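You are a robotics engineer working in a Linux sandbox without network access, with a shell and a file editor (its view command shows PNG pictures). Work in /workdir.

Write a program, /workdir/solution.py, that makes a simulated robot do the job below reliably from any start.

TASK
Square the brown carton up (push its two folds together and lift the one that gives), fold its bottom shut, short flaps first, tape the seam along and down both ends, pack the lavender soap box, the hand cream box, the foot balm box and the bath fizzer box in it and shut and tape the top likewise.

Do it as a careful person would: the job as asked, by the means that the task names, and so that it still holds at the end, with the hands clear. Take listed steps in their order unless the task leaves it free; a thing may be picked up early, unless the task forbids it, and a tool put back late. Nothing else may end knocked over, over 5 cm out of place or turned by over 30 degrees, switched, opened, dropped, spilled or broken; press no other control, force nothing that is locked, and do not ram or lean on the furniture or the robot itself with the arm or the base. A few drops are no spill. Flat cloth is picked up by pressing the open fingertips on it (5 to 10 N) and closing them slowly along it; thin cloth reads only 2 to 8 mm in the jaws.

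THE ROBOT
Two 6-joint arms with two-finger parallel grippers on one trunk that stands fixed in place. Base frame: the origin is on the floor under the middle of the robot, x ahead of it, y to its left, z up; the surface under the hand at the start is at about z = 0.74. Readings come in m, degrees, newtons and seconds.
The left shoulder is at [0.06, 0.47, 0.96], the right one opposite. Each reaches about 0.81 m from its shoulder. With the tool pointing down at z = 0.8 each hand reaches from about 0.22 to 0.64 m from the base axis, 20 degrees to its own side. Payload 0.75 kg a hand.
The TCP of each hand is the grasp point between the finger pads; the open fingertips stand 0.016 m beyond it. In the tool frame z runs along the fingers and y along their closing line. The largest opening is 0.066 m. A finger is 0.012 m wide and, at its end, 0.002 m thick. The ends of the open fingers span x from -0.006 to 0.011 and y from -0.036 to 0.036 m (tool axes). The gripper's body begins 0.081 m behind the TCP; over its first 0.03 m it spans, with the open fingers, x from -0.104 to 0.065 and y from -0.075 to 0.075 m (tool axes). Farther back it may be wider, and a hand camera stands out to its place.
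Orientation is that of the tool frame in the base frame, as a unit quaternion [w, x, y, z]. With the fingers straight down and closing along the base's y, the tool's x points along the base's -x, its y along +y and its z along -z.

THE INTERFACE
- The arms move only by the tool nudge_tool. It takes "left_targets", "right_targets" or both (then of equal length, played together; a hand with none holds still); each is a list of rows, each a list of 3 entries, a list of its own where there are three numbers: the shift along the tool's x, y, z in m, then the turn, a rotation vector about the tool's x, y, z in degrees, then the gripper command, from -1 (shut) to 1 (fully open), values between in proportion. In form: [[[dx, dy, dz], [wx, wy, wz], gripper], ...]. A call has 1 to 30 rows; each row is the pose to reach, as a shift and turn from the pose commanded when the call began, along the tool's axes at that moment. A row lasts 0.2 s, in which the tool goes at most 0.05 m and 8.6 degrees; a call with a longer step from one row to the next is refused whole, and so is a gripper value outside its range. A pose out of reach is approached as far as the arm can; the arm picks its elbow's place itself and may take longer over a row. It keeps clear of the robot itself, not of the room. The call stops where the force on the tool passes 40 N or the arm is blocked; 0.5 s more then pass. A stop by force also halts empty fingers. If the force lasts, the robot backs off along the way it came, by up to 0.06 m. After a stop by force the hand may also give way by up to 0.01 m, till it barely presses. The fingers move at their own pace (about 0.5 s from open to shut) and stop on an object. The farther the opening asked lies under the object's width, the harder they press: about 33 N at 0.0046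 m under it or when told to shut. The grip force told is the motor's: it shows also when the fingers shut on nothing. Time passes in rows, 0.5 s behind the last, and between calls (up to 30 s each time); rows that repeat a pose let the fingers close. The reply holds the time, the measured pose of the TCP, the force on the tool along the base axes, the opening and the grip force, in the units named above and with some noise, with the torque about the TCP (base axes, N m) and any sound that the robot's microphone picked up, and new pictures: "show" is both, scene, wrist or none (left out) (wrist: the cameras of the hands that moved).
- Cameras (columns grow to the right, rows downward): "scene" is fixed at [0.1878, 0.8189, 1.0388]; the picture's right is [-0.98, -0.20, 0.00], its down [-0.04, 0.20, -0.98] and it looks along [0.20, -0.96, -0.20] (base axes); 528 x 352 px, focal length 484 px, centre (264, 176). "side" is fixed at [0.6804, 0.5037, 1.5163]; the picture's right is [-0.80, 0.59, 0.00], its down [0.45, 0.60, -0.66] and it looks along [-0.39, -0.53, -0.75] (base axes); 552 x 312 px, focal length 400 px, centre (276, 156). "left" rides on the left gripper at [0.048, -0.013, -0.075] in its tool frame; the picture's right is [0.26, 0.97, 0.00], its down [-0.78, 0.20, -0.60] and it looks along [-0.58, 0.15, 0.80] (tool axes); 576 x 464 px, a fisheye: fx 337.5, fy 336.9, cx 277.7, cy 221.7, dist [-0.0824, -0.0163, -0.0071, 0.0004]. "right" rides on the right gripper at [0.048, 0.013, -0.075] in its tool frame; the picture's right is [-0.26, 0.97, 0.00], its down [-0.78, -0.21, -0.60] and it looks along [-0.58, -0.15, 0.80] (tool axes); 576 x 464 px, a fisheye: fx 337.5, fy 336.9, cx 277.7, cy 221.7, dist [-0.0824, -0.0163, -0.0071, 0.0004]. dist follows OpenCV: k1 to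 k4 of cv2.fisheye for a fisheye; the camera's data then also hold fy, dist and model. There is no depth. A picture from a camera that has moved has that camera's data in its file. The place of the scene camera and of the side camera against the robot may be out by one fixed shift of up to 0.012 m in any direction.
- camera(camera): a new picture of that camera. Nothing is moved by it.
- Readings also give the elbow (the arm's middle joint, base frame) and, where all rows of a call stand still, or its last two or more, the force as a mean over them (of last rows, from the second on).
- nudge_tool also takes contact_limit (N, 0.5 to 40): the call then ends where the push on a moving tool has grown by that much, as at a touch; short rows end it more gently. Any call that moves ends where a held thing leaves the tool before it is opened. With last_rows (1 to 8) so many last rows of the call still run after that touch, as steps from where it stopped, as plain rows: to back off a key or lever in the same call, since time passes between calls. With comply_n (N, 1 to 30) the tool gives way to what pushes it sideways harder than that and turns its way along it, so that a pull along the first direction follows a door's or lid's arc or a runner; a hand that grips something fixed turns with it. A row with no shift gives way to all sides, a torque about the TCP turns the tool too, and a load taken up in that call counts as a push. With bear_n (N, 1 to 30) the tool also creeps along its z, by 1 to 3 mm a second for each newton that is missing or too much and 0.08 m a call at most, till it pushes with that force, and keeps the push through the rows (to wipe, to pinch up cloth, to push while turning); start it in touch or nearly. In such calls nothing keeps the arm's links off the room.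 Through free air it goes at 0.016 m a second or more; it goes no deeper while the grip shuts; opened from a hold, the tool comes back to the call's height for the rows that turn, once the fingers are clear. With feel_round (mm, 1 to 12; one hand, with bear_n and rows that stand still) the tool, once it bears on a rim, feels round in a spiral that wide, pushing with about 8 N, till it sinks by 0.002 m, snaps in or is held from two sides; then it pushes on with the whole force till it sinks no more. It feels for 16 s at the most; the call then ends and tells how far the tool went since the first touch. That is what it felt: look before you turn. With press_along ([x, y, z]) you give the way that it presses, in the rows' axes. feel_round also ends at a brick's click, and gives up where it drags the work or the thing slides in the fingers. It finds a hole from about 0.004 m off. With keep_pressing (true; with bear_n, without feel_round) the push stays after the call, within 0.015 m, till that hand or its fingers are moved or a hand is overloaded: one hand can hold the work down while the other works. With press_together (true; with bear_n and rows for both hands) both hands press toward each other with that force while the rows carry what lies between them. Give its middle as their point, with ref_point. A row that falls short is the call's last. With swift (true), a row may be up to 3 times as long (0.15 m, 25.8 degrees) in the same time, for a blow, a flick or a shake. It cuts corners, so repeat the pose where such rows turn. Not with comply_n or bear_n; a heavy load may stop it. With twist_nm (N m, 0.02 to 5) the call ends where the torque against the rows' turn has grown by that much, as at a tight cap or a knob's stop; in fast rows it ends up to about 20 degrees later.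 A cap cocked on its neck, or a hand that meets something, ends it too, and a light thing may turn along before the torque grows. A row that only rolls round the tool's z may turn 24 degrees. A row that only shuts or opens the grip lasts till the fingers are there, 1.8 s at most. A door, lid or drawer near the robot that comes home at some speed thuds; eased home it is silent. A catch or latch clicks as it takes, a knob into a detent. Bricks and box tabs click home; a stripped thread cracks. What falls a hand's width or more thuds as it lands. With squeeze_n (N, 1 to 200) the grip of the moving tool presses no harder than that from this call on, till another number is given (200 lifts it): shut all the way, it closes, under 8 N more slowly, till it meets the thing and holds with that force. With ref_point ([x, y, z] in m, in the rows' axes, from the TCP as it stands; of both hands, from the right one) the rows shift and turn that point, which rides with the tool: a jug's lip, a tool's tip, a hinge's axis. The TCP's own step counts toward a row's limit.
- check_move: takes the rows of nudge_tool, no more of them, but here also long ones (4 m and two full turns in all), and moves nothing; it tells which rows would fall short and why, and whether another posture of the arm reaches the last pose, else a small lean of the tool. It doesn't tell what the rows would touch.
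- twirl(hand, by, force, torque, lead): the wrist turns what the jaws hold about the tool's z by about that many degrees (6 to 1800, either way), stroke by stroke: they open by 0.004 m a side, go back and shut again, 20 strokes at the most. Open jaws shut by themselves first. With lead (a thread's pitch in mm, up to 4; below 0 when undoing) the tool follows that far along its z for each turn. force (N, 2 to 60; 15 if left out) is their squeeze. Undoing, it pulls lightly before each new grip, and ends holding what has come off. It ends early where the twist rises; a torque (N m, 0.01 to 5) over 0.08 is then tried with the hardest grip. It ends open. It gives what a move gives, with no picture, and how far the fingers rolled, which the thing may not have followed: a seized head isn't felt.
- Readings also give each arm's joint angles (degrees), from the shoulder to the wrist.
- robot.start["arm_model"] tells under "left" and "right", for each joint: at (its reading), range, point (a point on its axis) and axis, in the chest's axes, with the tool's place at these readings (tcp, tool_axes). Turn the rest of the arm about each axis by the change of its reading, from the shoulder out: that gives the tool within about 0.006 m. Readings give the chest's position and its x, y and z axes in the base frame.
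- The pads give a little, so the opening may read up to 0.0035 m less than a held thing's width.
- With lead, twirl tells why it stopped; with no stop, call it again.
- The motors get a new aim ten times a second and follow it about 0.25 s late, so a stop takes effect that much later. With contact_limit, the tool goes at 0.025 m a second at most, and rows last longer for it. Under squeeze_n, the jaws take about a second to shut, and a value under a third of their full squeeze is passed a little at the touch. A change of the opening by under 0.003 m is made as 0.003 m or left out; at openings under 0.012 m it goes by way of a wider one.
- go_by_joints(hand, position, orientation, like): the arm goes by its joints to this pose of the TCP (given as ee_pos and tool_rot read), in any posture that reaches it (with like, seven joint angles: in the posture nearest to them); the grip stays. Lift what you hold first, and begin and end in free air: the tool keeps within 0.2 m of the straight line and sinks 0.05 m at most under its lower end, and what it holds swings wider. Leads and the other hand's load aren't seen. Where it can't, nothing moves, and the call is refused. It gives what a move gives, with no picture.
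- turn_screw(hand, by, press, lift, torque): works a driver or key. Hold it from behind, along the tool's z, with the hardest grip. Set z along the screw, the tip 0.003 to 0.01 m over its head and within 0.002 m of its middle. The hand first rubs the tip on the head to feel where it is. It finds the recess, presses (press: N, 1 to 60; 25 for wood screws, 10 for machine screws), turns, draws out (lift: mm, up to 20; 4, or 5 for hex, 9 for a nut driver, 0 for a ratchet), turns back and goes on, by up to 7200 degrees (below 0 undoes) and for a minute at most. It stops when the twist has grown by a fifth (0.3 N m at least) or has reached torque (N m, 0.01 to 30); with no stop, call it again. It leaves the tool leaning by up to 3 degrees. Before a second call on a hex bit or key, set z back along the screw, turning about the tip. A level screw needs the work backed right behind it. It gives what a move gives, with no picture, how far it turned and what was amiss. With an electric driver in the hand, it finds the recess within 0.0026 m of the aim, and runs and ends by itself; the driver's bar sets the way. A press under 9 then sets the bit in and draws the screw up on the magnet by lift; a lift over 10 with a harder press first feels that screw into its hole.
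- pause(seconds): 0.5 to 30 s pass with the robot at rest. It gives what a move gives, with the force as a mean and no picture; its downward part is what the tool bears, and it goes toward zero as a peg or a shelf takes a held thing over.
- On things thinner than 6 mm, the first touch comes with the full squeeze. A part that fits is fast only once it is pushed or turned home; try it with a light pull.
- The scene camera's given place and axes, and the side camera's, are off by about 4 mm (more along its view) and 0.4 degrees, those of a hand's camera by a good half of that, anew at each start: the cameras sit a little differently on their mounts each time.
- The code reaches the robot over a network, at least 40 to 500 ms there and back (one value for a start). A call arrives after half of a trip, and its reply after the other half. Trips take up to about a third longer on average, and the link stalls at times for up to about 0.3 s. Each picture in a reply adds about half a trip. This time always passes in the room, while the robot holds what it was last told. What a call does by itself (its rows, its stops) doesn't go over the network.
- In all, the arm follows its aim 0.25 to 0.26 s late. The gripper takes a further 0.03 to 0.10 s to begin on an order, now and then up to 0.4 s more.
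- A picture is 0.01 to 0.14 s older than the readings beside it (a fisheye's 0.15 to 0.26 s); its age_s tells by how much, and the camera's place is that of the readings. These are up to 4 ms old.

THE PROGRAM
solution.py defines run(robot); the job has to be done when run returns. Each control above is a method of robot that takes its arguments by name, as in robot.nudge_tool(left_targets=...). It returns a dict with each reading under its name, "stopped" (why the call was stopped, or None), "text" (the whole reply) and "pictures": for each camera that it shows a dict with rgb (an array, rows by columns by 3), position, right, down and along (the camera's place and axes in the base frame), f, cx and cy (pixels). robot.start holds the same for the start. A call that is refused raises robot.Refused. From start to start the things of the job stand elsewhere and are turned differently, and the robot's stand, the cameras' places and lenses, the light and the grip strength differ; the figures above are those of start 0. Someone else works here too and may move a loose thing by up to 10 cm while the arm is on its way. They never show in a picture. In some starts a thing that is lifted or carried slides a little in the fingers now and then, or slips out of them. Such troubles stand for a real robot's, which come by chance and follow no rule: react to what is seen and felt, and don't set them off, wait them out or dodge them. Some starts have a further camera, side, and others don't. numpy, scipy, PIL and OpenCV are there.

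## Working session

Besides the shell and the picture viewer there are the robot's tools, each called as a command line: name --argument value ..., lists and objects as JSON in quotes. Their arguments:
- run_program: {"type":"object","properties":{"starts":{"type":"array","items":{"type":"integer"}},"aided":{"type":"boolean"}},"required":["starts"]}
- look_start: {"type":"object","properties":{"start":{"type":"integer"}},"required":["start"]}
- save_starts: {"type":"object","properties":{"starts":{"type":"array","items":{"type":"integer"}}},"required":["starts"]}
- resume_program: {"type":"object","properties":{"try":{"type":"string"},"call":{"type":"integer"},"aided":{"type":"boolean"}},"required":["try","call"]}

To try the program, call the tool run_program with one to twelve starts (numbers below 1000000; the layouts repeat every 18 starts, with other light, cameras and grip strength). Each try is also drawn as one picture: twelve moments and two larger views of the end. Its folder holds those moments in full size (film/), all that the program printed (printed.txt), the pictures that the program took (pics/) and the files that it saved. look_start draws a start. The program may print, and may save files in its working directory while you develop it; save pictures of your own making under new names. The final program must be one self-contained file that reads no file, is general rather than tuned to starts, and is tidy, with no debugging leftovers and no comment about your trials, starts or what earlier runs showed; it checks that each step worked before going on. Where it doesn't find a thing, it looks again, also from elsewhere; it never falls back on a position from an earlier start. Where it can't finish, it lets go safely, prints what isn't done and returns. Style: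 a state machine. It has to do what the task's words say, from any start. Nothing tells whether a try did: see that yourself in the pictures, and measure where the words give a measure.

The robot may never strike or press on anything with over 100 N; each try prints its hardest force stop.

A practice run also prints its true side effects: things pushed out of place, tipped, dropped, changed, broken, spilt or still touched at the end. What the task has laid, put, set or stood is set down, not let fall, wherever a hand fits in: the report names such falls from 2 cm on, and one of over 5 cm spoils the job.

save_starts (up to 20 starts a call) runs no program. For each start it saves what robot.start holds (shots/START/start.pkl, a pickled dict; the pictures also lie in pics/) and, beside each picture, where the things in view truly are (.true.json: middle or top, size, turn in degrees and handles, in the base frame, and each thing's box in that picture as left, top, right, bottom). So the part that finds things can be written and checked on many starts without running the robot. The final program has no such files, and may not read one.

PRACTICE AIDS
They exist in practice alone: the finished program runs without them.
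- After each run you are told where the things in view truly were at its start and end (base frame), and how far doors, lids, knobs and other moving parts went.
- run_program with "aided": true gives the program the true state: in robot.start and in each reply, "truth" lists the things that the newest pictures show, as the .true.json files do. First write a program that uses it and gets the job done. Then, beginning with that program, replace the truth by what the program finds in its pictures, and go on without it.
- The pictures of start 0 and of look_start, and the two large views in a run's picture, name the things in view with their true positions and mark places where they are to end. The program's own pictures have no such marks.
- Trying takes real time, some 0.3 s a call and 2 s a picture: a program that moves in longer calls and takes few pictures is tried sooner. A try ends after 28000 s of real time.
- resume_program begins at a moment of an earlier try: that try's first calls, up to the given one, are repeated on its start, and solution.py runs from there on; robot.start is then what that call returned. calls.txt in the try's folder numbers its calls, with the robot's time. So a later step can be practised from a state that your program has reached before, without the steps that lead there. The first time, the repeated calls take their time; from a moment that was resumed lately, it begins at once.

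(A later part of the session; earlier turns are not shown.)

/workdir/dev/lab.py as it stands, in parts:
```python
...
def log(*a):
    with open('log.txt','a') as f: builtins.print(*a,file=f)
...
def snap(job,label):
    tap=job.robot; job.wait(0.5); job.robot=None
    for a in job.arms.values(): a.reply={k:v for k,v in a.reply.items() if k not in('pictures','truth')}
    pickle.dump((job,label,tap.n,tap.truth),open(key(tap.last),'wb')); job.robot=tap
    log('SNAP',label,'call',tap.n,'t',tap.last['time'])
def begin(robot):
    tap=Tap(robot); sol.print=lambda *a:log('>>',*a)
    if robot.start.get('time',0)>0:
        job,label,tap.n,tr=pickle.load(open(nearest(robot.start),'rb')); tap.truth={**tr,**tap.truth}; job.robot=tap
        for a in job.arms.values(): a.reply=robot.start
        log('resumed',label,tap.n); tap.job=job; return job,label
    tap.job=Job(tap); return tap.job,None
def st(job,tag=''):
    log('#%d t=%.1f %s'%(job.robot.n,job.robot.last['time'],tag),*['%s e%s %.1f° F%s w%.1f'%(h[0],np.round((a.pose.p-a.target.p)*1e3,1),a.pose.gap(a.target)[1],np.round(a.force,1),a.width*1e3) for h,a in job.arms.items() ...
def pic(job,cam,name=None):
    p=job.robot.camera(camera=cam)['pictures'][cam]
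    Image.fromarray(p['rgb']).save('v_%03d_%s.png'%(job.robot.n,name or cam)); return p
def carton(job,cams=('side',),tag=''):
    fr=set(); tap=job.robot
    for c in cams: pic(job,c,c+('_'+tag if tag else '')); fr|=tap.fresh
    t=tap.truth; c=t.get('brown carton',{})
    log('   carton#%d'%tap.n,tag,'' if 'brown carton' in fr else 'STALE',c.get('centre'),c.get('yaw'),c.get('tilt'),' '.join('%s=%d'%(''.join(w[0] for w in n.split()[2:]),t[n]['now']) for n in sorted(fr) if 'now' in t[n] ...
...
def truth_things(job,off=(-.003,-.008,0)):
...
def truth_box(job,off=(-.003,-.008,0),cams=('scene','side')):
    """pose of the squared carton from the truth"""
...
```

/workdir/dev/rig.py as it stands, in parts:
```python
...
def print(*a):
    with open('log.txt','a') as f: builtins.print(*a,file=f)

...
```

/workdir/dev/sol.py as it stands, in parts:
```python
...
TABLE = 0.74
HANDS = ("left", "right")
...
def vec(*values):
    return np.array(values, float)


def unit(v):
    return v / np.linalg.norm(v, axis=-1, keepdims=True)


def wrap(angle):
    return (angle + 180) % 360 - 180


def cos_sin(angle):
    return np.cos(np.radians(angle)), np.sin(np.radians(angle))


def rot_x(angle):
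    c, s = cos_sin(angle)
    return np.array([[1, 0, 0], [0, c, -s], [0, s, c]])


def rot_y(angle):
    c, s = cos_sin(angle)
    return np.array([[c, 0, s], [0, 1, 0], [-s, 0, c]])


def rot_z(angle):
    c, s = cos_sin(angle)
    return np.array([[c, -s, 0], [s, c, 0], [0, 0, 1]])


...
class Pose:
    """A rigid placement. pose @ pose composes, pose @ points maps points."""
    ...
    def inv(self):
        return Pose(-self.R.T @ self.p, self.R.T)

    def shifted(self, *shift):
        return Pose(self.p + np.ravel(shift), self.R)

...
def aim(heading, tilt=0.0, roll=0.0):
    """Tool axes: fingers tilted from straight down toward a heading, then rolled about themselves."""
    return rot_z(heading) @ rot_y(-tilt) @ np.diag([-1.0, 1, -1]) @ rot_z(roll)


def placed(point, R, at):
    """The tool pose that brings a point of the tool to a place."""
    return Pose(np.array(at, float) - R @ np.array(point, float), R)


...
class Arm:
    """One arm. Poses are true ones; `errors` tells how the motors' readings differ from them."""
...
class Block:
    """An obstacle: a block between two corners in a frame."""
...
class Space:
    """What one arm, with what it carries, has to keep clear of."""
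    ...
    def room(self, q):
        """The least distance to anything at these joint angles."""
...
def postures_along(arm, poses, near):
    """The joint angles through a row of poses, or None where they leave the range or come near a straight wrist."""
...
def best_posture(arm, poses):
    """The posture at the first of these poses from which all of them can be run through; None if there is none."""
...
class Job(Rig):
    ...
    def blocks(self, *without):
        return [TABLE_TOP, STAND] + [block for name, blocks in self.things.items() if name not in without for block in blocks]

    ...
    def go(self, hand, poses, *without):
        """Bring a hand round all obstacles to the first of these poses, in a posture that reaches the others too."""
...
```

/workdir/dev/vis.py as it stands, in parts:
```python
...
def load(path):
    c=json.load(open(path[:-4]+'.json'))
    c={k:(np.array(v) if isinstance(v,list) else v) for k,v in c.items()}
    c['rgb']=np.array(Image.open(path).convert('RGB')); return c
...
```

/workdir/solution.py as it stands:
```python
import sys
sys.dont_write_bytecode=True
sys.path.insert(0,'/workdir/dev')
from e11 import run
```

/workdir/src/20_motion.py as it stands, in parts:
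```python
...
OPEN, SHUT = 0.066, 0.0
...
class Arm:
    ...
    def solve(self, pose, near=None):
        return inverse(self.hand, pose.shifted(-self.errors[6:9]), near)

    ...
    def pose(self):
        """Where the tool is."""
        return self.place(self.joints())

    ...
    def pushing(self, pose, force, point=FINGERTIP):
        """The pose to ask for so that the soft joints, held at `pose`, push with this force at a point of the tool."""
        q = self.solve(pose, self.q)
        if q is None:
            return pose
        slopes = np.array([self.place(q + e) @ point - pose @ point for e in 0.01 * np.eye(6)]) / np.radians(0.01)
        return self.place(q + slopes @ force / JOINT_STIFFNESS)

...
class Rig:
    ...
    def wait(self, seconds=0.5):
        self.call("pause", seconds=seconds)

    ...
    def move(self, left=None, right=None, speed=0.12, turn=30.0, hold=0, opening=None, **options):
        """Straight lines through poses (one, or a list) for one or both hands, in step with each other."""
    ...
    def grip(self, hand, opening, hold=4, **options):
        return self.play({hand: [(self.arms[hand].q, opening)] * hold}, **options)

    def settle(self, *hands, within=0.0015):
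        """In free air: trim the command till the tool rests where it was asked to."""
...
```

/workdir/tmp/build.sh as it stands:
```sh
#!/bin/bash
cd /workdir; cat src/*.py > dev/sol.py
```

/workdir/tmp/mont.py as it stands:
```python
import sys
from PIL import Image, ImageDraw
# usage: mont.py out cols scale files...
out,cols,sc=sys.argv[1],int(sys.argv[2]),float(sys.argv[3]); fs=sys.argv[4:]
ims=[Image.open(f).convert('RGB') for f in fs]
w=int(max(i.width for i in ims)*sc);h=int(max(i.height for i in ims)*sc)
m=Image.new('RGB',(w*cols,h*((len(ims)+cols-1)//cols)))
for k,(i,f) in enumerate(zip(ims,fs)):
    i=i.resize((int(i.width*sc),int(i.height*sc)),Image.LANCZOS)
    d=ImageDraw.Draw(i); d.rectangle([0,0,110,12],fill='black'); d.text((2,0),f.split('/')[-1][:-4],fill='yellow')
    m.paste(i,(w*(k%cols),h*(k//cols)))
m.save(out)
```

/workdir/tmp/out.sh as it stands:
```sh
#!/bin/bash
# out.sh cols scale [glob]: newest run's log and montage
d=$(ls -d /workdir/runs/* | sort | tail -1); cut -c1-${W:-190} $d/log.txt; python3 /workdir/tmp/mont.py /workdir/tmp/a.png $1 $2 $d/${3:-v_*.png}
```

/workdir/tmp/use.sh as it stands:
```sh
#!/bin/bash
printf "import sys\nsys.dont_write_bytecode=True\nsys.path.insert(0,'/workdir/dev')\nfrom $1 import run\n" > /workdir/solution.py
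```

```bash
cd /workdir && sed -i 's/^JOINT_STIFFNESS = .*/JOINT_STIFFNESS = vec(1.25, 4.0, 3.5, 0.7, 1.5, 0.5)  # N m a degree/' src/20_motion.py && tmp/build.sh
cat > dev/e11.py <<'E'
from lab import *
END=vec(.004,0,.016)
def run(robot):
    s,label=begin(robot); truth_things(s)
    F=s.flat; y=F.yaw; s.things['carton']=[Block(F,(-.1,-.121,0),(.24,.121,.013))]
    RL=aim(y,40,-90); RR=aim(y+180,38,90); G=.0105
    lead=lambda R,g=0:vec(.004,np.sign(R[2,1])*(.002+g/2),.016)
    L=lambda x,z,f=(0,0,0):s.left.pushing(placed(lead(RL),RL,F@vec(x,0,z)),F.R@vec(*f))
    Rr=lambda x,z,f=(0,0,0):s.right.pushing(placed(lead(RR,G),RR,F@vec(x,0,z)),F.R@vec(*f))
    tipR=lambda:F.inv()@(s.right.pose@lead(RR,s.right.width)); tipL=lambda:F.inv()@(s.left.pose@lead(RL))
    def S(tag,look=True):
        st(s,tag); log('    tips',tipL()*1e3,tipR()*1e3,'span %.1f'%(1e3*np.linalg.norm(tipR()-tipL())))
        if look: carton(s,('scene',),tag)
    s.grip('left',SHUT,1); s.grip('right',G,1)
    s.go('left',L(-.106,.03)); s.go('right',Rr(.252,.03)); s.settle('left','right')
    s.move(left=L(-.106,.0025,(0,0,-4)),right=Rr(.252,.009,(0,0,-3)),speed=.025); S('down',False)
    s.move(left=L(-.104,.0025,(3,0,-4)),right=Rr(.235,.009,(-6,0,-3)),speed=.02); S('touch'); pic(s,'right')
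    a=tipL()[0]; b=tipR()[0]
    for f,z in ((10,.012),(12,.03),(16,.03),(21,.03)):
        s.move(left=L(a,.0025,(f*.7,0,-4)),right=Rr(b-.001,z,(-f,0,-.08*f)),speed=.03,hold=1); S('f%d'%f)
        if s.robot.truth['brown carton left wall']['now']>6: break
    else: return
    def arc(th,f):
        c,sn=cos_sin(th); B=vec(.2+.14*c,0,.14*sn); u=unit(B)
        return Rr(a+.2+.14*c,.0035+.14*sn,-f*u)
    for th in (25,45,65,90):
        s.move(left=L(a,.0025,(f*.5,0,-4)),right=arc(th,f),speed=.04); S('th%d'%th)
    pic(s,'right')
    snap(s,'popped')
E
python3 dev/fake.py e11 135.8 && tmp/use.sh e11
```

```text
dry run ok, 22 s
```

resume_program --try "007_start1" --call 51 --aided true

```text
start 1: the program ran to its end; ended at 166 s after 20 calls; force stops 0; side effects: care carton is still touched; care carton left is still touched; picture: runs/021_start1/film.png
truly, at the start (base frame, m): brown carton middle [0.446, -0.038, 0.742], turned -105.0 degrees; lavender soap box middle [0.355, 0.338, 0.759], turned -62.0 degrees; brown carton inside top [0.403, -0.027, 0.813], turned -105.0 degrees; hand cream box middle [0.432, 0.373, 0.761], turned -62.0 degrees; foot balm box middle [0.416, 0.214, 0.758], turned -62.0 degrees; bath fizzer box middle [0.494, 0.247, 0.769], turned -62.0 degrees; brown carton left bottom flap middle [0.374, 0.012, 0.748], turned to 0.0 degrees (shut 90.0, open 0.0); brown carton front bottom flap middle [0.362, -0.016, 0.742], turned to 0.0 degrees (shut 90.0, open 0.0); brown carton left wall middle [0.454, -0.009, 0.748], turned to 2.0 degrees (shut 90.0, open 0.0); brown carton back bottom flap middle [0.327, -0.152, 0.751], turned to 0.0 degrees (shut 90.0, open 0.0); brown carton back wall middle [0.41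, -0.174, 0.751], turned to 178.0 degrees (shut 90.0, open 0.0); brown carton right bottom flap middle [0.323, -0.182, 0.744], turned to -0.0 degrees (shut 90.0, open 0.0); brown carton left top flap middle [0.533, -0.03, 0.748], turned to 0.0 degrees (shut 90.0, open 0.0); brown carton front top flap middle [0.529, -0.06, 0.742], turned to 0.0 degrees (shut 90.0, open 0.0); brown carton right wall middle [0.402, -0.203, 0.744], turned to 2.0 degrees (shut 90.0, open 0.0); brown carton back top flap middle [0.494, -0.196, 0.751], turned to 0.0 degrees (shut 90.0, open 0.0)
truly, at the end (base frame, m): brown carton middle [0.424, -0.073, 0.742], turned -97.0 degrees; lavender soap box middle [0.355, 0.338, 0.759], turned -62.0 degrees; brown carton inside top [0.38, -0.068, 0.814], turned -97.0 degrees; hand cream box middle [0.432, 0.373, 0.761], turned -62.0 degrees; foot balm box middle [0.416, 0.214, 0.758], turned -62.0 degrees; bath fizzer box middle [0.494, 0.247, 0.769], turned -62.0 degrees; brown carton right wall middle [0.404, -0.242, 0.744], turned to 2.0 degrees (shut 90.0, open 0.0); brown carton back wall middle [0.408, -0.212, 0.75], turned to 178.0 degrees (shut 90.0, open 0.0); brown carton right bottom flap middle [0.322, -0.232, 0.744], turned to -0.0 degrees (shut 90.0, open 0.0); brown carton left wall middle [0.427, -0.043, 0.748], turned to 2.0 degrees (shut 90.0, open 0.0); brown carton back bottom flap middle [0.322, -0.202, 0.75], turned to 0.1 degrees (shut 90.0, open 0.0); brown carton left top flap middle [0.509, -0.053, 0.748], turned to 0.0 degrees (shut 90.0, open 0.0); brown carton left bottom flap middle [0.346, -0.034, 0.748], turned to 0.0 degrees (shut 90.0, open 0.0); brown carton back top flap middle [0.493, -0.222, 0.75], turned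 to 0.1 degrees (shut 90.0, open 0.0); brown carton front top flap middle [0.51, -0.083, 0.742], turned to 0.0 degrees (shut 90.0, open 0.0); brown carton front bottom flap middle [0.338, -0.063, 0.742], turned to 0.0 degrees (shut 90.0, open 0.0)
truly, parts that move: brown carton left bottom flap turns from 90 (shut) to 0 (open) degrees: 0 at the start, 0 to 0 on the way, 0 at the end; brown carton front bottom flap turns from 90 (shut) to 0 (open) degrees: 0 at the start, 0 to 0 on the way, 0 at the end; brown carton left wall turns from 90 (shut) to 0 (open) degrees: 2 at the start, 2 to 2 on the way, 2 at the end; brown carton back bottom flap turns from 90 (shut) to 0 (open) degrees: 0 at the start, 0 to 0.1 on the way, 0.1 at the end; brown carton back wall turns from 90 (shut) to 0 (open) degrees: 178 at the start, 178 to 178 on the way, 178 at the end; brown carton right bottom flap turns from 90 (shut) to 0 (open) degrees: -0 at the start, -0 to -0 on the way, -0 at the end; brown carton left top flap turns from 90 (shut) to 0 (open) degrees: 0 at the start, 0 to 0 on the way, 0 at the end; brown carton front top flap turns from 90 (shut) to 0 (open) degrees: 0 at the start, 0 to 0 on the way, 0 at the end
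```

```bash
cd /workdir && tmp/out.sh 3 0.8
```

```text
resumed square 51
#60 t=154.5 down l e[2.7 0.2 8. ] 0.7° F[-9.2  8.  10.8] w0.0 r e[0.5 0.1 3.4] 0.5° F[-7.  -2.6  6.8] w9.9
    tips [-109.451   -1.398    2.442] [253.533  -1.42    9.754] span 363.1
#61 t=156.7 touch l e[12.3 10.4  6.3] 1.5° F[-8.7 12.1 13.1] w0.0 r e[ 3.8 -2.9  2.3] 0.5° F[-2.4 -1.9  2.3] w9.9
    tips [-108.237    0.027    2.679] [229.097  -1.273  11.872] span 337.5
   carton#62 touch  [0.448, -0.03, 0.742] -105.0 0 bbf=0 btf=0 bw=178 fbf=0 ftf=0 lbf=0 ltf=0 lw=2 rbf=0 rw=2
#64 t=159.4 f10 l e[24.1 19.   3.6] 2.6° F[5.6 5.9 4.1] w0.0 r e[  5.6 -16.6  -3.2] 2.0° F[-2.4 -9.6 -4.5] w8.4
    tips [-108.616    2.116    2.592] [227.893   2.594  13.245] span 336.7
   carton#65 f10  [0.45, -0.029, 0.742] -104.0 0 btf=0 bw=178 fbf=0 ftf=0 lbf=0 ltf=0 lw=2 rbf=0 rtf=0 rw=2
#66 t=161.7 f12 l e[28.6 24.2  2.5] 2.9° F[6.4 5.4 3.5] w0.0 r e[  8.5 -18.6  -2.4] 2.2° F[  0.9 -10.2  -5.1] w8.4
    tips [-109.512    2.557    2.333] [226.227   4.296  32.944] span 337.1
   carton#67 f12  [0.451, -0.028, 0.748] -104.0 4 btf=0 bw=178 fbf=0 ftf=0 lbf=0 ltf=0 lw=2 rbf=0 rtf=0 rw=2
#68 t=163.7 f16 l e[ 1.4 -2.3  2.3] 0.4° F[ 1.5 -1.5  0.5] w0.0 r e[-0.5 -0.3  0.3] 0.2° F[ 0.1  0.2 -3.6] w10.1
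    tips [-66.575 -23.132   4.139] [204.313 -13.224  38.401] span 273.2
   carton#69 f16  [0.427, -0.068, 0.742] -98.0 0 bbf=0 btf=0 bw=178 ftf=0 lbf=0 ltf=0 lw=2 rbf=0 rtf=0 rw=2
#70 t=165.8 f21 l e[5.2 3.  1. ] 0.4° F[-1.   1.1 -1.4] w0.0 r e[ 2.  -1.   2.3] 0.4° F[-0.1  1.2 -3.2] w10.1
    tips [-59.733 -28.119   5.122] [196.846 -14.91   43.212] span 259.7
   carton#71 f21  [0.424, -0.073, 0.742] -97.0 0 bbf=0 btf=0 bw=178 ftf=0 lbf=0 ltf=0 lw=2 rbf=0 rtf=0 rw=2
```

```bash
cd /workdir && cat > dev/e11.py <<'E'
from lab import *
END=vec(.004,0,.016)
def run(robot):
    s,label=begin(robot); truth_things(s)
    F=s.flat; y=F.yaw; s.things['carton']=[Block(F,(-.1,-.121,0),(.24,.121,.013))]
    RL=aim(y,41,-90); RR=aim(y+180,36,0); PL=vec(.004,np.sign(RL[2,1])*.002,.016); PR=vec(-.002,0,.016)
    L=lambda x,z,f=(0,0,0):s.left.pushing(placed(PL,RL,F@vec(x,0,z)),F.R@vec(*f))
    Rr=lambda x,z,f=(0,0,0):s.right.pushing(placed(PR,RR,F@vec(x,0,z)),F.R@vec(*f))
    tipR=lambda:F.inv()@(s.right.pose@PR); tipL=lambda:F.inv()@(s.left.pose@PL)
    def S(tag,look=True):
        st(s,tag); log('    tips',tipL()*1e3,tipR()*1e3,'span %.1f'%(1e3*np.linalg.norm(tipR()-tipL())))
        if look: carton(s,('scene',),tag)
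    s.grip('left',SHUT,1)
    s.go('left',L(-.107,.03)); s.go('right',Rr(.246,.03)); s.settle('left','right')
    s.move(left=L(-.107,.0025,(0,0,-4)),right=Rr(.246,.007,(0,0,-7)),speed=.025); S('down',False)
    s.move(left=L(-.090,.0025,(10,0,-4)),right=Rr(.246,.007,(-3,0,-7)),speed=.02); S('touch'); pic(s,'right')
    a=tipL()[0]; b=tipR()[0]
    for f,z in ((9,.025),(13,.03),(17,.03),(21,.03),(25,.03)):
        s.move(left=L(a,.0025,(max(f*.7,10),0,-5)),right=Rr(b-.001,z,(-f,0,-.08*f)),speed=.03,hold=1); S('f%d'%f)
        if s.robot.truth['brown carton left wall']['now']>6: break
        if tipR()[0]-tipL()[0]<.325: return
    else: return
    def arc(th,f):
        c,sn=cos_sin(th); B=vec(.2+.14*c,0,.14*sn); u=unit(B)
        return Rr(a+.2+.14*c,.0035+.14*sn,-f*u)
    for th in (25,45,65,90):
        s.move(left=L(a,.0025,(f*.5,0,-4)),right=arc(th,f),speed=.04); S('th%d'%th)
    pic(s,'right')
    snap(s,'popped')
E
python3 dev/fake.py e11 135.8 && tmp/use.sh e11
```

```text
dry run ok, 21 s
```

resume_program --try "007_start1" --call 51 --aided true

```text
start 1: the program ran to its end; ended at 176 s after 24 calls; force stops 0; side effects: care carton right is still touched; care carton left is still touched; picture: runs/022_start1/film.png
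truly, at the start (base frame, m): brown carton middle [0.446, -0.038, 0.742], turned -105.0 degrees; lavender soap box middle [0.355, 0.338, 0.759], turned -62.0 degrees; brown carton inside top [0.403, -0.027, 0.813], turned -105.0 degrees; hand cream box middle [0.432, 0.373, 0.761], turned -62.0 degrees; foot balm box middle [0.416, 0.214, 0.758], turned -62.0 degrees; bath fizzer box middle [0.494, 0.247, 0.769], turned -62.0 degrees; brown carton left bottom flap middle [0.374, 0.012, 0.748], turned to 0.0 degrees (shut 90.0, open 0.0); brown carton front bottom flap middle [0.362, -0.016, 0.742], turned to 0.0 degrees (shut 90.0, open 0.0); brown carton left wall middle [0.454, -0.009, 0.748], turned to 2.0 degrees (shut 90.0, open 0.0); brown carton back bottom flap middle [0.327, -0.152, 0.751], turned to 0.0 degrees (shut 90.0, open 0.0); brown carton back wall middle [0.41, -0.174, 0.751], turned to 178.0 degrees (shut 90.0, open 0.0); brown carton right bottom flap middle [0.323, -0.182, 0.744], turned to -0.0 degrees (shut 90.0, open 0.0); brown carton left top flap middle [0.533, -0.03, 0.748], turned to 0.0 degrees (shut 90.0, open 0.0); brown carton front top flap middle [0.529, -0.06, 0.742], turned to 0.0 degrees (shut 90.0, open 0.0); brown carton right wall middle [0.402, -0.203, 0.744], turned to 2.0 degrees (shut 90.0, open 0.0); brown carton back top flap middle [0.494, -0.196, 0.751], turned to 0.0 degrees (shut 90.0, open 0.0)
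truly, at the end (base frame, m): brown carton middle [0.447, -0.052, 0.743], turned -105.0 degrees; lavender soap box middle [0.355, 0.338, 0.759], turned -62.0 degrees; brown carton inside top [0.403, -0.041, 0.814], turned -105.0 degrees; hand cream box middle [0.432, 0.373, 0.761], turned -62.0 degrees; foot balm box middle [0.416, 0.214, 0.758], turned -62.0 degrees; bath fizzer box middle [0.494, 0.247, 0.769], turned -62.0 degrees; brown carton left wall middle [0.473, 0.046, 0.816], turned to 90.7 degrees (shut 90.0, open 0.0); brown carton right wall middle [0.42, -0.15, 0.814], turned to 90.7 degrees (shut 90.0, open 0.0); brown carton left bottom flap middle [0.394, 0.068, 0.815], turned to 0.0 degrees (shut 90.0, open 0.0); brown carton left top flap middle [0.553, 0.025, 0.817], turned to 0.0 degrees (shut 90.0, open 0.0); brown carton back wall middle [0.446, -0.052, 0.887], turned to 89.3 degrees (shut 90.0, open 0.0); brown carton right bottom flap middle [0.34, -0.129, 0.813], turned to -0.0 degrees (shut 90.0, open 0.0); brown carton right top flap middle [0.499, -0.172, 0.815], turned to -0.0 degrees (shut 90.0, open 0.0); brown carton front bottom flap middle [0.364, -0.03, 0.743], turned to 0.5 degrees (shut 90.0, open 0.0); brown carton back bottom flap middle [0.363, -0.029, 0.886], turned to 0.0 degrees (shut 90.0, open 0.0); brown carton back top flap middle [0.529, -0.074, 0.887], turned to 0.0 degrees (shut 90.0, open 0.0)
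truly, parts that move: brown carton left bottom flap turns from 90 (shut) to 0 (open) degrees: 0 at the start, 0 to 0 on the way, 0 at the end; brown carton front bottom flap turns from 90 (shut) to 0 (open) degrees: 0 at the start, 0 to 0.5 on the way, 0.5 at the end; brown carton left wall turns from 90 (shut) to 0 (open) degrees: 2 at the start, 2 to 90.7 on the way, 90.7 at the end; brown carton back bottom flap turns from 90 (shut) to 0 (open) degrees: 0 at the start, 0 to 0 on the way, 0 at the end; brown carton back wall turns from 90 (shut) to 0 (open) degrees: 178 at the start, 89.3 to 178 on the way, 89.3 at the end; brown carton right bottom flap turns from 90 (shut) to 0 (open) degrees: -0 at the start, -0 to -0 on the way, -0 at the end; brown carton left top flap turns from 90 (shut) to 0 (open) degrees: 0 at the start, 0 to 0 on the way, 0 at the end; brown carton front top flap turns from 90 (shut) to 0 (open) degrees: 0 at the start, 0 to 0 on the way, 0 at the end
```

```bash
cd /workdir && tmp/out.sh 3 0.8
```

```text
resumed square 51
#60 t=156.0 down l e[-0.4 -2.4  7.7] 0.7° F[-11.    9.8  13.4] w0.0 r e[ 1.9 -0.4  6.4] 1.0° F[-12.7  -6.2  22.4] w65.1
    tips [-107.163   -3.849    2.195] [249.548  -2.14    7.374] span 356.8
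#61 t=159.8 touch l e[27.5 25.4  1.5] 3.5° F[-2.2 11.9  4.5] w0.0 r e[ 7.4 -8.2  5.1] 1.3° F[-4.4 -7.  10.5] w66.0
    tips [-86.345  -3.172   2.408] [250.895   3.672   7.675] span 337.4
   carton#62 touch  [0.443, -0.05, 0.742] -105.0 0 bbf=0 btf=0 bw=178 fbf=0 ftf=0 lbf=0 ltf=0 lw=2 rbf=0 rw=2
#64 t=163.0 f9 l e[29.6 26.3  3.7] 3.6° F[-1.5 13.7  9.2] w0.0 r e[  6.5 -16.6  -3.9] 2.2° F[-1.5 -8.8 -4.4] w66.0
    tips [-84.833  -2.481   2.49 ] [250.655   4.579  25.192] span 336.3
   carton#65 f9  [0.444, -0.052, 0.742] -105.0 0 bbf=0 btf=0 bw=171 fbf=0 lbf=0 ltf=0 lw=8 rbf=0 rtf=0 rw=8
#66 t=165.3 th25 l e[14.4 11.9  5.4] 1.7° F[-2.3  8.9  9.6] w0.0 r e[  6.1 -17.3  -2.2] 2.5° F[-2.7 -8.8 -2.6] w66.0
    tips [-87.037  -1.471   2.52 ] [243.032   3.684  63.588] span 335.7
   carton#67 th25  [0.445, -0.05, 0.751] -105.0 5 btf=0 bw=167 fbf=0 ftf=0 lbf=0 ltf=0 lw=12 rbf=0 rtf=0 rw=12
#68 t=167.8 th45 l e[16.3 13.6  5.6] 1.8° F[-1.6  7.1  7.4] w0.0 r e[  5.7 -10.8   1.1] 1.7° F[-0.4 -3.7 -3.1] w66.0
    tips [-89.176  -0.044   2.755] [210.007  -0.085 105.342] span 316.3
   carton#69 th45  [0.447, -0.05, 0.744] -105.0 1 bbf=0 btf=0 bw=137 fbf=0 lbf=0 ltf=0 lw=42 rbf=0 rtf=0 rw=42
#70 t=170.3 th65 l e[15.  11.8  5.4] 1.6° F[-2.8  6.7  7.7] w0.0 r e[ 6.1 -8.5  2.8] 1.8° F[-2.5 -3.  -1. ] w66.0
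    tips [-87.13   -0.914   2.563] [169.159  -1.585 132.979] span 287.6
   carton#71 th65  [0.448, -0.052, 0.742] -105.0 0 bbf=0 bw=114 fbf=0 ftf=0 lbf=0 ltf=0 lw=65 rbf=0 rtf=0 rw=65
#72 t=173.2 th90 l e[15.  11.8  5.3] 1.6° F[-2.3  8.3  8. ] w0.0 r e[  9.3 -10.    7. ] 2.1° F[-4.  -4.7  3.5] w66.0
    tips [-87.129  -0.912   2.463] [112.563   0.409 147.255] span 246.7
   carton#73 th90  [0.447, -0.052, 0.743] -105.0 1 bbf=0 btf=0 bw=89 fbf=0 lbf=0 ltf=0 lw=90 rbf=0 rtf=0 rw=90
SNAP popped call 75 t 175.7
```

```bash
cd /workdir
cat > dev/e12.py <<'E'
from lab import *
END=vec(.004,0,.016)
def grasp_pose(box,side,roll,raise_,offset,gap):
    """hand at the end wall; side -1 = left wall. roll about box x (0: bracket toward box -y)"""
    R0=np.array([[0,1,0],[0,0,-side],[-side,0,0]],float).T   # tool x, y, z in box frame
    R=rot_x(roll)@R0@rot_y(raise_)
    return box@placed(END,R,vec(side*(.1035+.006*abs(cos_sin(raise_)[1])+gap),*offset))
def run(robot):
    s,label=begin(robot); truth_things(s)
    F=s.flat; y=F.yaw
    RL=aim(y,41,-90); RR=aim(y+180,36,0); PL=vec(.004,np.sign(RL[2,1])*.002,.016); PR=vec(-.002,0,.016)
    tipR=lambda:F.inv()@(s.right.pose@PR); tipL=lambda:F.inv()@(s.left.pose@PL)
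    Rr=lambda x,z,f=(0,0,0):s.right.pushing(placed(PR,RR,F@vec(x,0,z)),F.R@vec(*f))
    def S(tag,look=True):
        st(s,tag); log('    tips',tipL()*1e3,tipR()*1e3)
        if look: carton(s,('scene',),tag)
    a=tipL()[0]
    def arc(th,fx,fz):
        c,sn=cos_sin(th); return Rr(a+.2+.14*c,.0045+.14*sn,(-fx,0,-fz))
    s.move(right=arc(90,5,12),speed=.04); S('down')
    s.move(left=[placed(PL,RL,F@vec(a-d,0,z)) for d,z in ((.02,.015),(.06,.09),(.17,.25))],speed=.1); S('alone')
    for th in (110,135):
        s.move(right=[arc(th-10,4,10),arc(th,4,10)],speed=.05); S('th%d'%th)
    s.wait(4)
    s.move(right=[arc(t,0,3) for t in (120,105,92)]+[arc(90,0,0).shifted(0,0,.05)],speed=.05)
    s.box=truth_box(s); s.wait(8); s.box=truth_box(s); snap(s,'turn')
    box=s.box; s.things['carton']=[Block(box,(-.104,-.074,-.121),(.104,.074,.121))]
    off=(-.012,0)
    def hands(b,gap,f=0): return [s.arms[h].pushing(grasp_pose(b,sd,20,35,off,gap),-sd*f*b.R[:,0]) for h,sd in zip(HANDS,(-1,1))]
    def turned(a,lift):
        R=box.R@rot_x(-a); c=np.array([(0,y,z) for y in (-.0735,.0735) for z in (-.121,.121)])@R.T
        return Pose((box.p[0]-.04*a/90,box.p[1]-.06*a/90,TABLE-c[:,2].min()+lift),R)
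    log('ends up',(box.R@rot_x(-90))[2])
    way=[turned(a,.025) for a in range(0,91,10)]+[turned(90,-.002)]
    for i,h in enumerate(HANDS): s.go(h,[hands(box,.03)[i]]+[hands(b,0)[i] for b in way])
    s.settle('left','right'); s.move(*hands(box,0,6),speed=.03,hold=1); st(s,'squeezed'); pic(s,'scene')
    s.move(*[[hands(b,0,6)[i] for b in way[:6]] for i in (0,1)],speed=.06,turn=20); st(s,'half'); truth_box(s,cams=('scene',))
    s.move(*[[hands(b,0,6)[i] for b in way[6:]] for i in (0,1)],speed=.06,turn=20); st(s,'down'); truth_box(s,cams=('scene',))
    s.move(*hands(way[-1],.04),speed=.04); s.box=truth_box(s); snap(s,'flaps')
E
python3 dev/fake.py e12 175.7 && tmp/use.sh e12; cat /tmp/fake/log.txt | grep "box#\|ends"
```

```text
   box#87 [ 0.443 -0.06   0.815] yaw -105.1 up [-0.005 -1.     0.005] rms 1.0 bbf=0 btf=0 bw=89 fbf=0 ftf=0 lbf=0 ltf=0 lw=90 rbf=0 rtf=0 rw=90
   box#90 [ 0.443 -0.06   0.815] yaw -105.1 up [-0.005 -1.     0.005] rms 1.0 bbf=0 btf=0 bw=89 fbf=0 ftf=0 lbf=0 ltf=0 lw=90 rbf=0 rtf=0 rw=90
ends up [-0.005 -0.005 -1.   ]Traceback (most recent call last):
  File "/workdir/dev/fake.py", line 52, in <module>
    f=Fake(sys.argv[2]); t0=f.r['time']; m.run(f); print('dry run ok, %.0f s'%(f.r['time']-t0))
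                                         ~~~~~^^^
  File "/workdir/dev/e12.py", line 35, in run
    for i,h in enumerate(HANDS): s.go(h,[hands(box,.03)[i]]+[hands(b,0)[i] for b in way])
                                 ~~~~^^^^^^^^^^^^^^^^^^^^^^^^^^^^^^^^^^^^^^^^^^^^^^^^^^^^
  File "/workdir/dev/sol.py", line 797, in go
    raise Trouble(f"the {hand} hand finds no way to {np.round(poses[0].p, 3)}")
sol.Trouble: the left hand finds no way to [0.478 0.084 0.839]
```

```bash
cd /workdir && cat > tmp/t3.py <<'E'
import sys,pickle,glob; sys.path.insert(0,'dev')
from lab import *
from e12 import grasp_pose
import types
s,_,_,tr=pickle.load(open(glob.glob('snaps/175.7*')[0],'rb')); s.robot=types.SimpleNamespace(truth=tr); truth_things(s)
box=Pose((.443,-.06,.815),rot_z(-105)@rot_x(90)@rot_z(0))
box=Pose((.443,-.06,.8135),rot_z(-105)@rot_x(-90))
print(box.R)
for n,b in s.things.items(): print(n,b[0].to_local.inv().p)
def turned(a,lift):
    R=box.R@rot_x(-a); c=np.array([(0,y,z) for y in (-.0735,.0735) for z in (-.121,.121)])@R.T
    return Pose((box.p[0]-.04*a/90,box.p[1]-.06*a/90,TABLE-c[:,2].min()+lift),R)
way=[box]+[turned(a,.025) for a in range(0,91,10)]+[turned(90,-.002)]
for h,sd in zip(HANDS,(-1,1)):
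  sp=Space(s.arms[h],s.blocks())
  for el in (25,35,45):
    for roll in (0,20,30,45,60):
        P=[grasp_pose(box,sd,roll,el,(-.012,0),.03)]+[grasp_pose(b,sd,roll,el,(-.012,0),0) for b in way]
        q=best_posture(s.arms[h],P)
        if q is None: print(h,el,roll,'no',s.arms[h].solve(P[0]),s.arms[h].solve(P[-1])); continue
        T=postures_along(s.arms[h],P,q); print(h,el,roll,np.round([1e3*sp.room(x) for x in T]),np.round(T[0]),np.round(T[-1]))
E
python3 tmp/t3.py
```

```text
[[-0.259  0.     0.966]
 [-0.966 -0.    -0.259]
 [ 0.    -1.     0.   ]]
lavender soap box [0.352 0.33  0.759]
hand cream box [0.429 0.365 0.761]
foot balm box [0.413 0.206 0.758]
bath fizzer box [0.491 0.239 0.769]
grey gift tray [0.419 0.289 0.746]
tape gun [ 0.467 -0.438  0.769]
carton leaflet [ 0.65  -0.108  0.74 ]
left 25 0 no [-24.915  49.377  79.265 -75.394  67.307 123.493] None
left 25 20 no [-25.597  45.448  89.245 -85.688  60.08  151.311] [-32.894  80.977  19.451 -80.76   94.108  29.435]
left 25 30 no [-25.945  44.471  93.35  -92.394  58.26  166.372] [-33.101  73.524  31.756 -77.214  90.473  43.37 ]
left 25 45 no [ -26.436   44.327   98.184 -103.113   58.349 -170.585] [-33.565  65.389  44.536 -73.694  83.87   61.185]
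left 25 60 [  0.   9.  29.  60.  87. 107. 120. 130. 137. 141. 132. 117.  90.] [-27.  46. 101.  67. -62.  31.] [ -34.   59.   56.  108.  -76. -102.]
left 35 0 no [-26.987  46.052  78.537 -64.884  62.247 114.497] None
left 35 20 no [-28.107  40.5    91.857 -79.148  50.089 144.458] None
left 35 30 no [-28.697  39.102  97.312 -89.988  46.715 162.58 ] None
left 35 45 no [ -29.553   38.876  103.76  -108.372   46.724 -168.38 ] None
left 35 60 [  8.  13.  37.  68.  97. 119. 134. 145. 153. 156. 148. 132. 105.] [-30.  41. 108.  56. -53.  38.] [ -35.   62.   43.  119.  -82. -113.]
left 45 0 no [-29.617  43.883  76.457 -52.759  59.257 103.674] None
left 45 20 no [-31.294  36.709  92.817 -68.67   40.978 133.199] None
left 45 30 no [-32.202  34.856  99.473 -84.405  35.005 155.003] None
left 45 45 no [ -33.551   34.464  107.368 -115.196   34.406 -165.481] None
left 45 60 no [ -34.734   37.     112.378 -138.653   43.99  -133.291] None
right 25 0 [ 64.  64.  89. 104. 107. 108. 100.  90.  78.  63.  48.  34.  24.] [ 16.  30. 125. -72. -54.  26.] [  5.  46. 109. -95. -92. 116.]
right 25 20 [ 58.  58.  83. 106. 110. 112. 113. 111.  97.  79.  59.  38.  26.] [ 20.  29. 131. -55. -54.  -4.] [  5.  40. 112. -97. -84. 101.]
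right 25 30 [ 56.  56.  81. 103. 113. 115. 115. 113. 107.  90.  68.  44.  26.] [ 21.  29. 133. -47. -56. -19.] [  6.  37. 114. -97. -80.  92.]
right 25 45 [ 45.  45.  70. 100. 112. 118. 119. 116. 110. 101.  86.  59.  35.] [ 24.  32. 136. -36. -62. -40.] [  7.  32. 118. -96. -73.  80.]
right 25 60 [ 29.  29.  54.  84. 109. 114. 118. 120. 114. 104.  91.  74.  51.] [ 26.  36. 137. -28. -71. -59.] [  8.  27. 122. -93. -67.  65.]
right 35 0 [ 73.  81. 106. 114. 118. 121. 114. 102.  86.  69.  51.  35.  24.] [  19.   25.  124.   98.   43. -141.] [  6.  49.  99.  78.  97. -59.]
right 35 20 [ 69.  69.  94. 119. 124. 127. 127. 124. 112.  91.  68.  43.  28.] [ 24.  23. 131. -55. -39.   1.] [   6.   41.  103. -106.  -88.  108.]
right 35 30 [ 64.  64.  89. 114. 128. 131. 131. 127. 121. 104.  80.  53.  32.] [ 26.  23. 134. -40. -42. -19.] [   7.   37.  106. -107.  -82.  101.]
right 35 45 [ 55.  55.  80. 106. 125. 133. 135. 131. 125. 114. 100.  73.  48.] [ 30.  26. 138. -22. -51. -44.] [   8.   31.  111. -108.  -73.   90.]
right 35 60 [ 37.  37.  62.  94. 120. 128. 134. 136. 129. 119. 105.  87.  64.] [ 33.  32. 140. -11. -65. -63.] [   9.   25.  117. -106.  -64.   78.]
right 45 0 [ 81.  81. 106. 120. 131. 134. 129. 114.  97.  77.  56.  39.  24.] [  22.   22.  120.   80.   35. -121.] [  7.  53.  90.  72. 104. -54.]
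right 45 20 [ 70.  70.  95. 120. 140. 141. 140. 136. 124. 104.  78.  51.  34.] [ 28.  19. 130. -59. -24.  10.] [   8.   44.   95. -114.  -92.  114.]
right 45 30 [ 64.  64.  89. 114. 136. 145. 144. 140. 133. 117.  93.  64.  42.] [ 32.  19. 133. -31. -27. -22.] [   8.   39.   98. -117.  -86.  108.]
right 45 45 [ 58.  58.  83. 107. 128. 146. 150. 146. 139. 127. 112.  85.  62.] [ 36.  22. 138.  -4. -40. -53.] [  10.   32.  104. -118.  -75.   99.]
right 45 60 [ 44.  44.  69. 101. 121. 138. 148. 151. 145. 134. 119. 100.  77.] [ 41.  29. 140.   7. -58. -69.] [  12.   25.  111. -118.  -64.   90.]
```

```bash
cd /workdir && python3 - <<'E'
s=open('dev/e12.py').read()
s=s.replace("grasp_pose(b,sd,20,35,off,gap)","grasp_pose(b,sd,40,35,off,gap)")
s=s.replace("R=box.R@rot_x(-a); c=","R=rot_z(wrap(-88-box.yaw)*a/90)@box.R@rot_x(-a); c=")
s=s.replace("Pose((box.p[0]-.04*a/90,box.p[1]-.06*a/90,TABLE","Pose((*(box.p[:2]+(vec(.39,-.08)-box.p[:2])*a/90),TABLE")
open('dev/e12.py','w').write(s)
E
python3 dev/fake.py e12 175.7 && tmp/use.sh e12
```

```text
dry run ok, 52 s
```

resume_program --try "022_start1" --call 75 --aided true

```text
start 1: the program ran to its end; ended at 243 s after 33 calls; force stops 0; side effects: none; picture: runs/023_start1/film.png
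truly, at the start (base frame, m): brown carton middle [0.446, -0.038, 0.742], turned -105.0 degrees; lavender soap box middle [0.355, 0.338, 0.759], turned -62.0 degrees; brown carton inside top [0.403, -0.027, 0.813], turned -105.0 degrees; hand cream box middle [0.432, 0.373, 0.761], turned -62.0 degrees; foot balm box middle [0.416, 0.214, 0.758], turned -62.0 degrees; bath fizzer box middle [0.494, 0.247, 0.769], turned -62.0 degrees; brown carton left bottom flap middle [0.374, 0.012, 0.748], turned to 0.0 degrees (shut 90.0, open 0.0); brown carton front bottom flap middle [0.362, -0.016, 0.742], turned to 0.0 degrees (shut 90.0, open 0.0); brown carton left wall middle [0.454, -0.009, 0.748], turned to 2.0 degrees (shut 90.0, open 0.0); brown carton back bottom flap middle [0.327, -0.152, 0.751], turned to 0.0 degrees (shut 90.0, open 0.0); brown carton back wall middle [0.41, -0.174, 0.751], turned to 178.0 degrees (shut 90.0, open 0.0); brown carton right bottom flap middle [0.323, -0.182, 0.744], turned to -0.0 degrees (shut 90.0, open 0.0); brown carton left top flap middle [0.533, -0.03, 0.748], turned to 0.0 degrees (shut 90.0, open 0.0); brown carton front top flap middle [0.529, -0.06, 0.742], turned to 0.0 degrees (shut 90.0, open 0.0); brown carton right wall middle [0.402, -0.203, 0.744], turned to 2.0 degrees (shut 90.0, open 0.0); brown carton back top flap middle [0.494, -0.196, 0.751], turned to 0.0 degrees (shut 90.0, open 0.0)
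truly, at the end (base frame, m): brown carton middle [0.48, 0.058, 0.742], turned -87.0 degrees; lavender soap box middle [0.363, 0.369, 0.759], turned -65.0 degrees; brown carton inside top [0.436, 0.056, 0.813], turned -87.0 degrees; hand cream box middle [0.443, 0.399, 0.761], turned -65.0 degrees; foot balm box middle [0.416, 0.242, 0.758], turned -65.0 degrees; bath fizzer box middle [0.497, 0.27, 0.769], turned -65.0 degrees; brown carton left bottom flap middle [0.396, 0.095, 0.782], turned to 1.4 degrees (shut 90.0, open 0.0); brown carton left wall middle [0.478, 0.1, 0.783], turned to 32.2 degrees (shut 90.0, open 0.0); brown carton right bottom flap middle [0.406, -0.106, 0.78], turned to 0.9 degrees (shut 90.0, open 0.0); brown carton front bottom flap middle [0.394, 0.053, 0.742], turned to 0.5 degrees (shut 90.0, open 0.0); brown carton right wall middle [0.488, -0.102, 0.779], turned to 32.2 degrees (shut 90.0, open 0.0); brown carton back bottom flap middle [0.4, -0.065, 0.82], turned to 0.0 degrees (shut 90.0, open 0.0); brown carton back wall middle [0.486, -0.06, 0.82], turned to 147.8 degrees (shut 90.0, open 0.0); brown carton left top flap middle [0.56, 0.104, 0.783], turned to 0.0 degrees (shut 90.0, open 0.0); brown carton right top flap middle [0.571, -0.098, 0.779], turned to -0.0 degrees (shut 90.0, open 0.0); brown carton front top flap middle [0.566, 0.062, 0.742], turned to 0.1 degrees (shut 90.0, open 0.0)
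truly, parts that move: brown carton left bottom flap turns from 90 (shut) to 0 (open) degrees: 0 at the start, 0 to 2.2 on the way, 1.4 at the end; brown carton front bottom flap turns from 90 (shut) to 0 (open) degrees: 0 at the start, 0 to 0.5 on the way, 0.5 at the end; brown carton left wall turns from 90 (shut) to 0 (open) degrees: 2 at the start, 2 to 108.3 on the way, 32.2 at the end; brown carton back bottom flap turns from 90 (shut) to 0 (open) degrees: 0 at the start, 0 to 0 on the way, 0 at the end; brown carton back wall turns from 90 (shut) to 0 (open) degrees: 178 at the start, 71.7 to 178 on the way, 147.8 at the end; brown carton right bottom flap turns from 90 (shut) to 0 (open) degrees: -0 at the start, -0 to 0.9 on the way, 0.9 at the end; brown carton left top flap turns from 90 (shut) to 0 (open) degrees: 0 at the start, 0 to 0 on the way, 0 at the end; brown carton front top flap turns from 90 (shut) to 0 (open) degrees: 0 at the start, 0 to 0.1 on the way, 0.1 at the end
```

```bash
cd /workdir && tmp/out.sh 4 0.7
```

```text
resumed popped 75
#76 t=176.9 down l e[15.1 11.8  5.2] 1.6° F[-0.4  6.6  7.4] w0.0 r e[13.  -3.3 18.5] 3.5° F[-0.6 -1.5 13.4] w65.8
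    tips [-87.155  -0.815   2.364] [112.891   1.542 146.998]
   carton#77 down  [0.447, -0.052, 0.743] -105.0 1 bbf=0 btf=0 bw=89 fbf=0 lbf=0 ltf=0 lw=90 rbf=0 rtf=0 rw=90
#78 t=181.8 alone l e[-2.2 -0.3 -8.7] 1.2° F[ 1.9 -0.1 -3. ] w0.0 r e[13.  -4.3 17.9] 3.5° F[-2.1 -1.8 13.9] w66.0
    tips [-256.262   -2.302  241.387] [113.914   1.8   146.319]
   carton#79 alone  [0.446, -0.052, 0.742] -105.0 0 bbf=0 btf=0 bw=90 fbf=0 ftf=0 lbf=0 lw=89 rbf=0 rtf=0 rw=89
#80 t=184.3 th110 l e[-2.4 -0.3 -7.4] 1.1° F[ 3.2 -0.8 -1.8] w0.0 r e[10.5 -4.  13.2] 2.2° F[-1.2 -1.5  0.3] w66.0
    tips [-256.222   -2.512  242.654] [ 67.18    0.777 133.704]
   carton#81 th110  [0.466, 0.008, 0.742] -101.0 0 bbf=0 btf=0 bw=96 fbf=0 ftf=0 ltf=0 lw=84 rbf=0 rtf=0 rw=84
#82 t=187.1 th135 l e[-2.3 -0.2 -6.8] 1.0° F[ 3.3 -1.  -2. ] w0.0 r e[ 9.3 -7.7  6.5] 1.6° F[-3.8 -5.9  1.4] w66.0
    tips [-256.339   -2.426  243.329] [21.159 -0.581 92.48 ]
   carton#83 th135  [0.473, 0.031, 0.786] -99.0 26 bbf=0 btf=0 bw=119 fbf=0 ftf=0 lbf=2 ltf=0 lw=60 rbf=0 rw=60
   box#87 [ 0.458 -0.034  0.797] yaw -101.5 up [-0.195 -0.98  -0.022] rms 15.0 bbf=0 btf=0 bw=129 fbf=0 lbf=1 ltf=0 lw=50 rbf=0 rtf=0 rw=50
   box#90 [ 0.457 -0.037  0.795] yaw -100.0 up [-0.158 -0.987 -0.001] rms 14.1 bbf=0 btf=0 bw=129 lbf=1 ltf=0 lw=50 rbf=0 rtf=0 rw=50
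SNAP turn call 91 t 209.0
ends up [-0.158  0.001 -0.987]
#99 t=228.5 squeezed l e[5.3 4.1 1.5] 0.9° F[-2.5  3.5  2.3] w0.0 r e[-0.1 -4.2 -6.8] 1.3° F[-1.2 -0.5 -3.6] w66.0
#101 t=233.6 half l e[ 0.3 -2.9  1. ] 0.8° F[-4.3  3.3 -0.6] w0.0 r e[-0.  -1.7 -1.9] 0.5° F[-4.3  0.6  0.9] w66.0
   box#102 [ 0.483 -0.021  0.795] yaw -89.5 up [-0.202 -0.979 -0.025] rms 15.6 bbf=0 btf=0 bw=130 fbf=0 lbf=1 ltf=0 lw=49 rbf=0 rtf=0 rw=49
#103 t=238.1 down l e[ 3.2 -3.   2.9] 0.9° F[0.3 0.7 3.1] w0.0 r e[ 2.9 -3.2  1.4] 0.9° F[-3.3 -2.2  4.1] w65.6
   box#104 [ 0.48  -0.013  0.779] yaw -89.6 up [-0.271 -0.961 -0.057] rms 21.8 bbf=0 btf=0 bw=147 fbf=0 lbf=1 ltf=0 lw=32 rbf=0 rtf=0 rw=32
   box#107 [ 0.48  -0.006  0.784] yaw -84.5 up [-0.276 -0.96   0.056] rms 21.8 bbf=0 bw=147 fbf=0 ftf=0 lbf=1 ltf=0 lw=32 rbf=0 rtf=0 rw=32
SNAP flaps call 108 t 243.1
```

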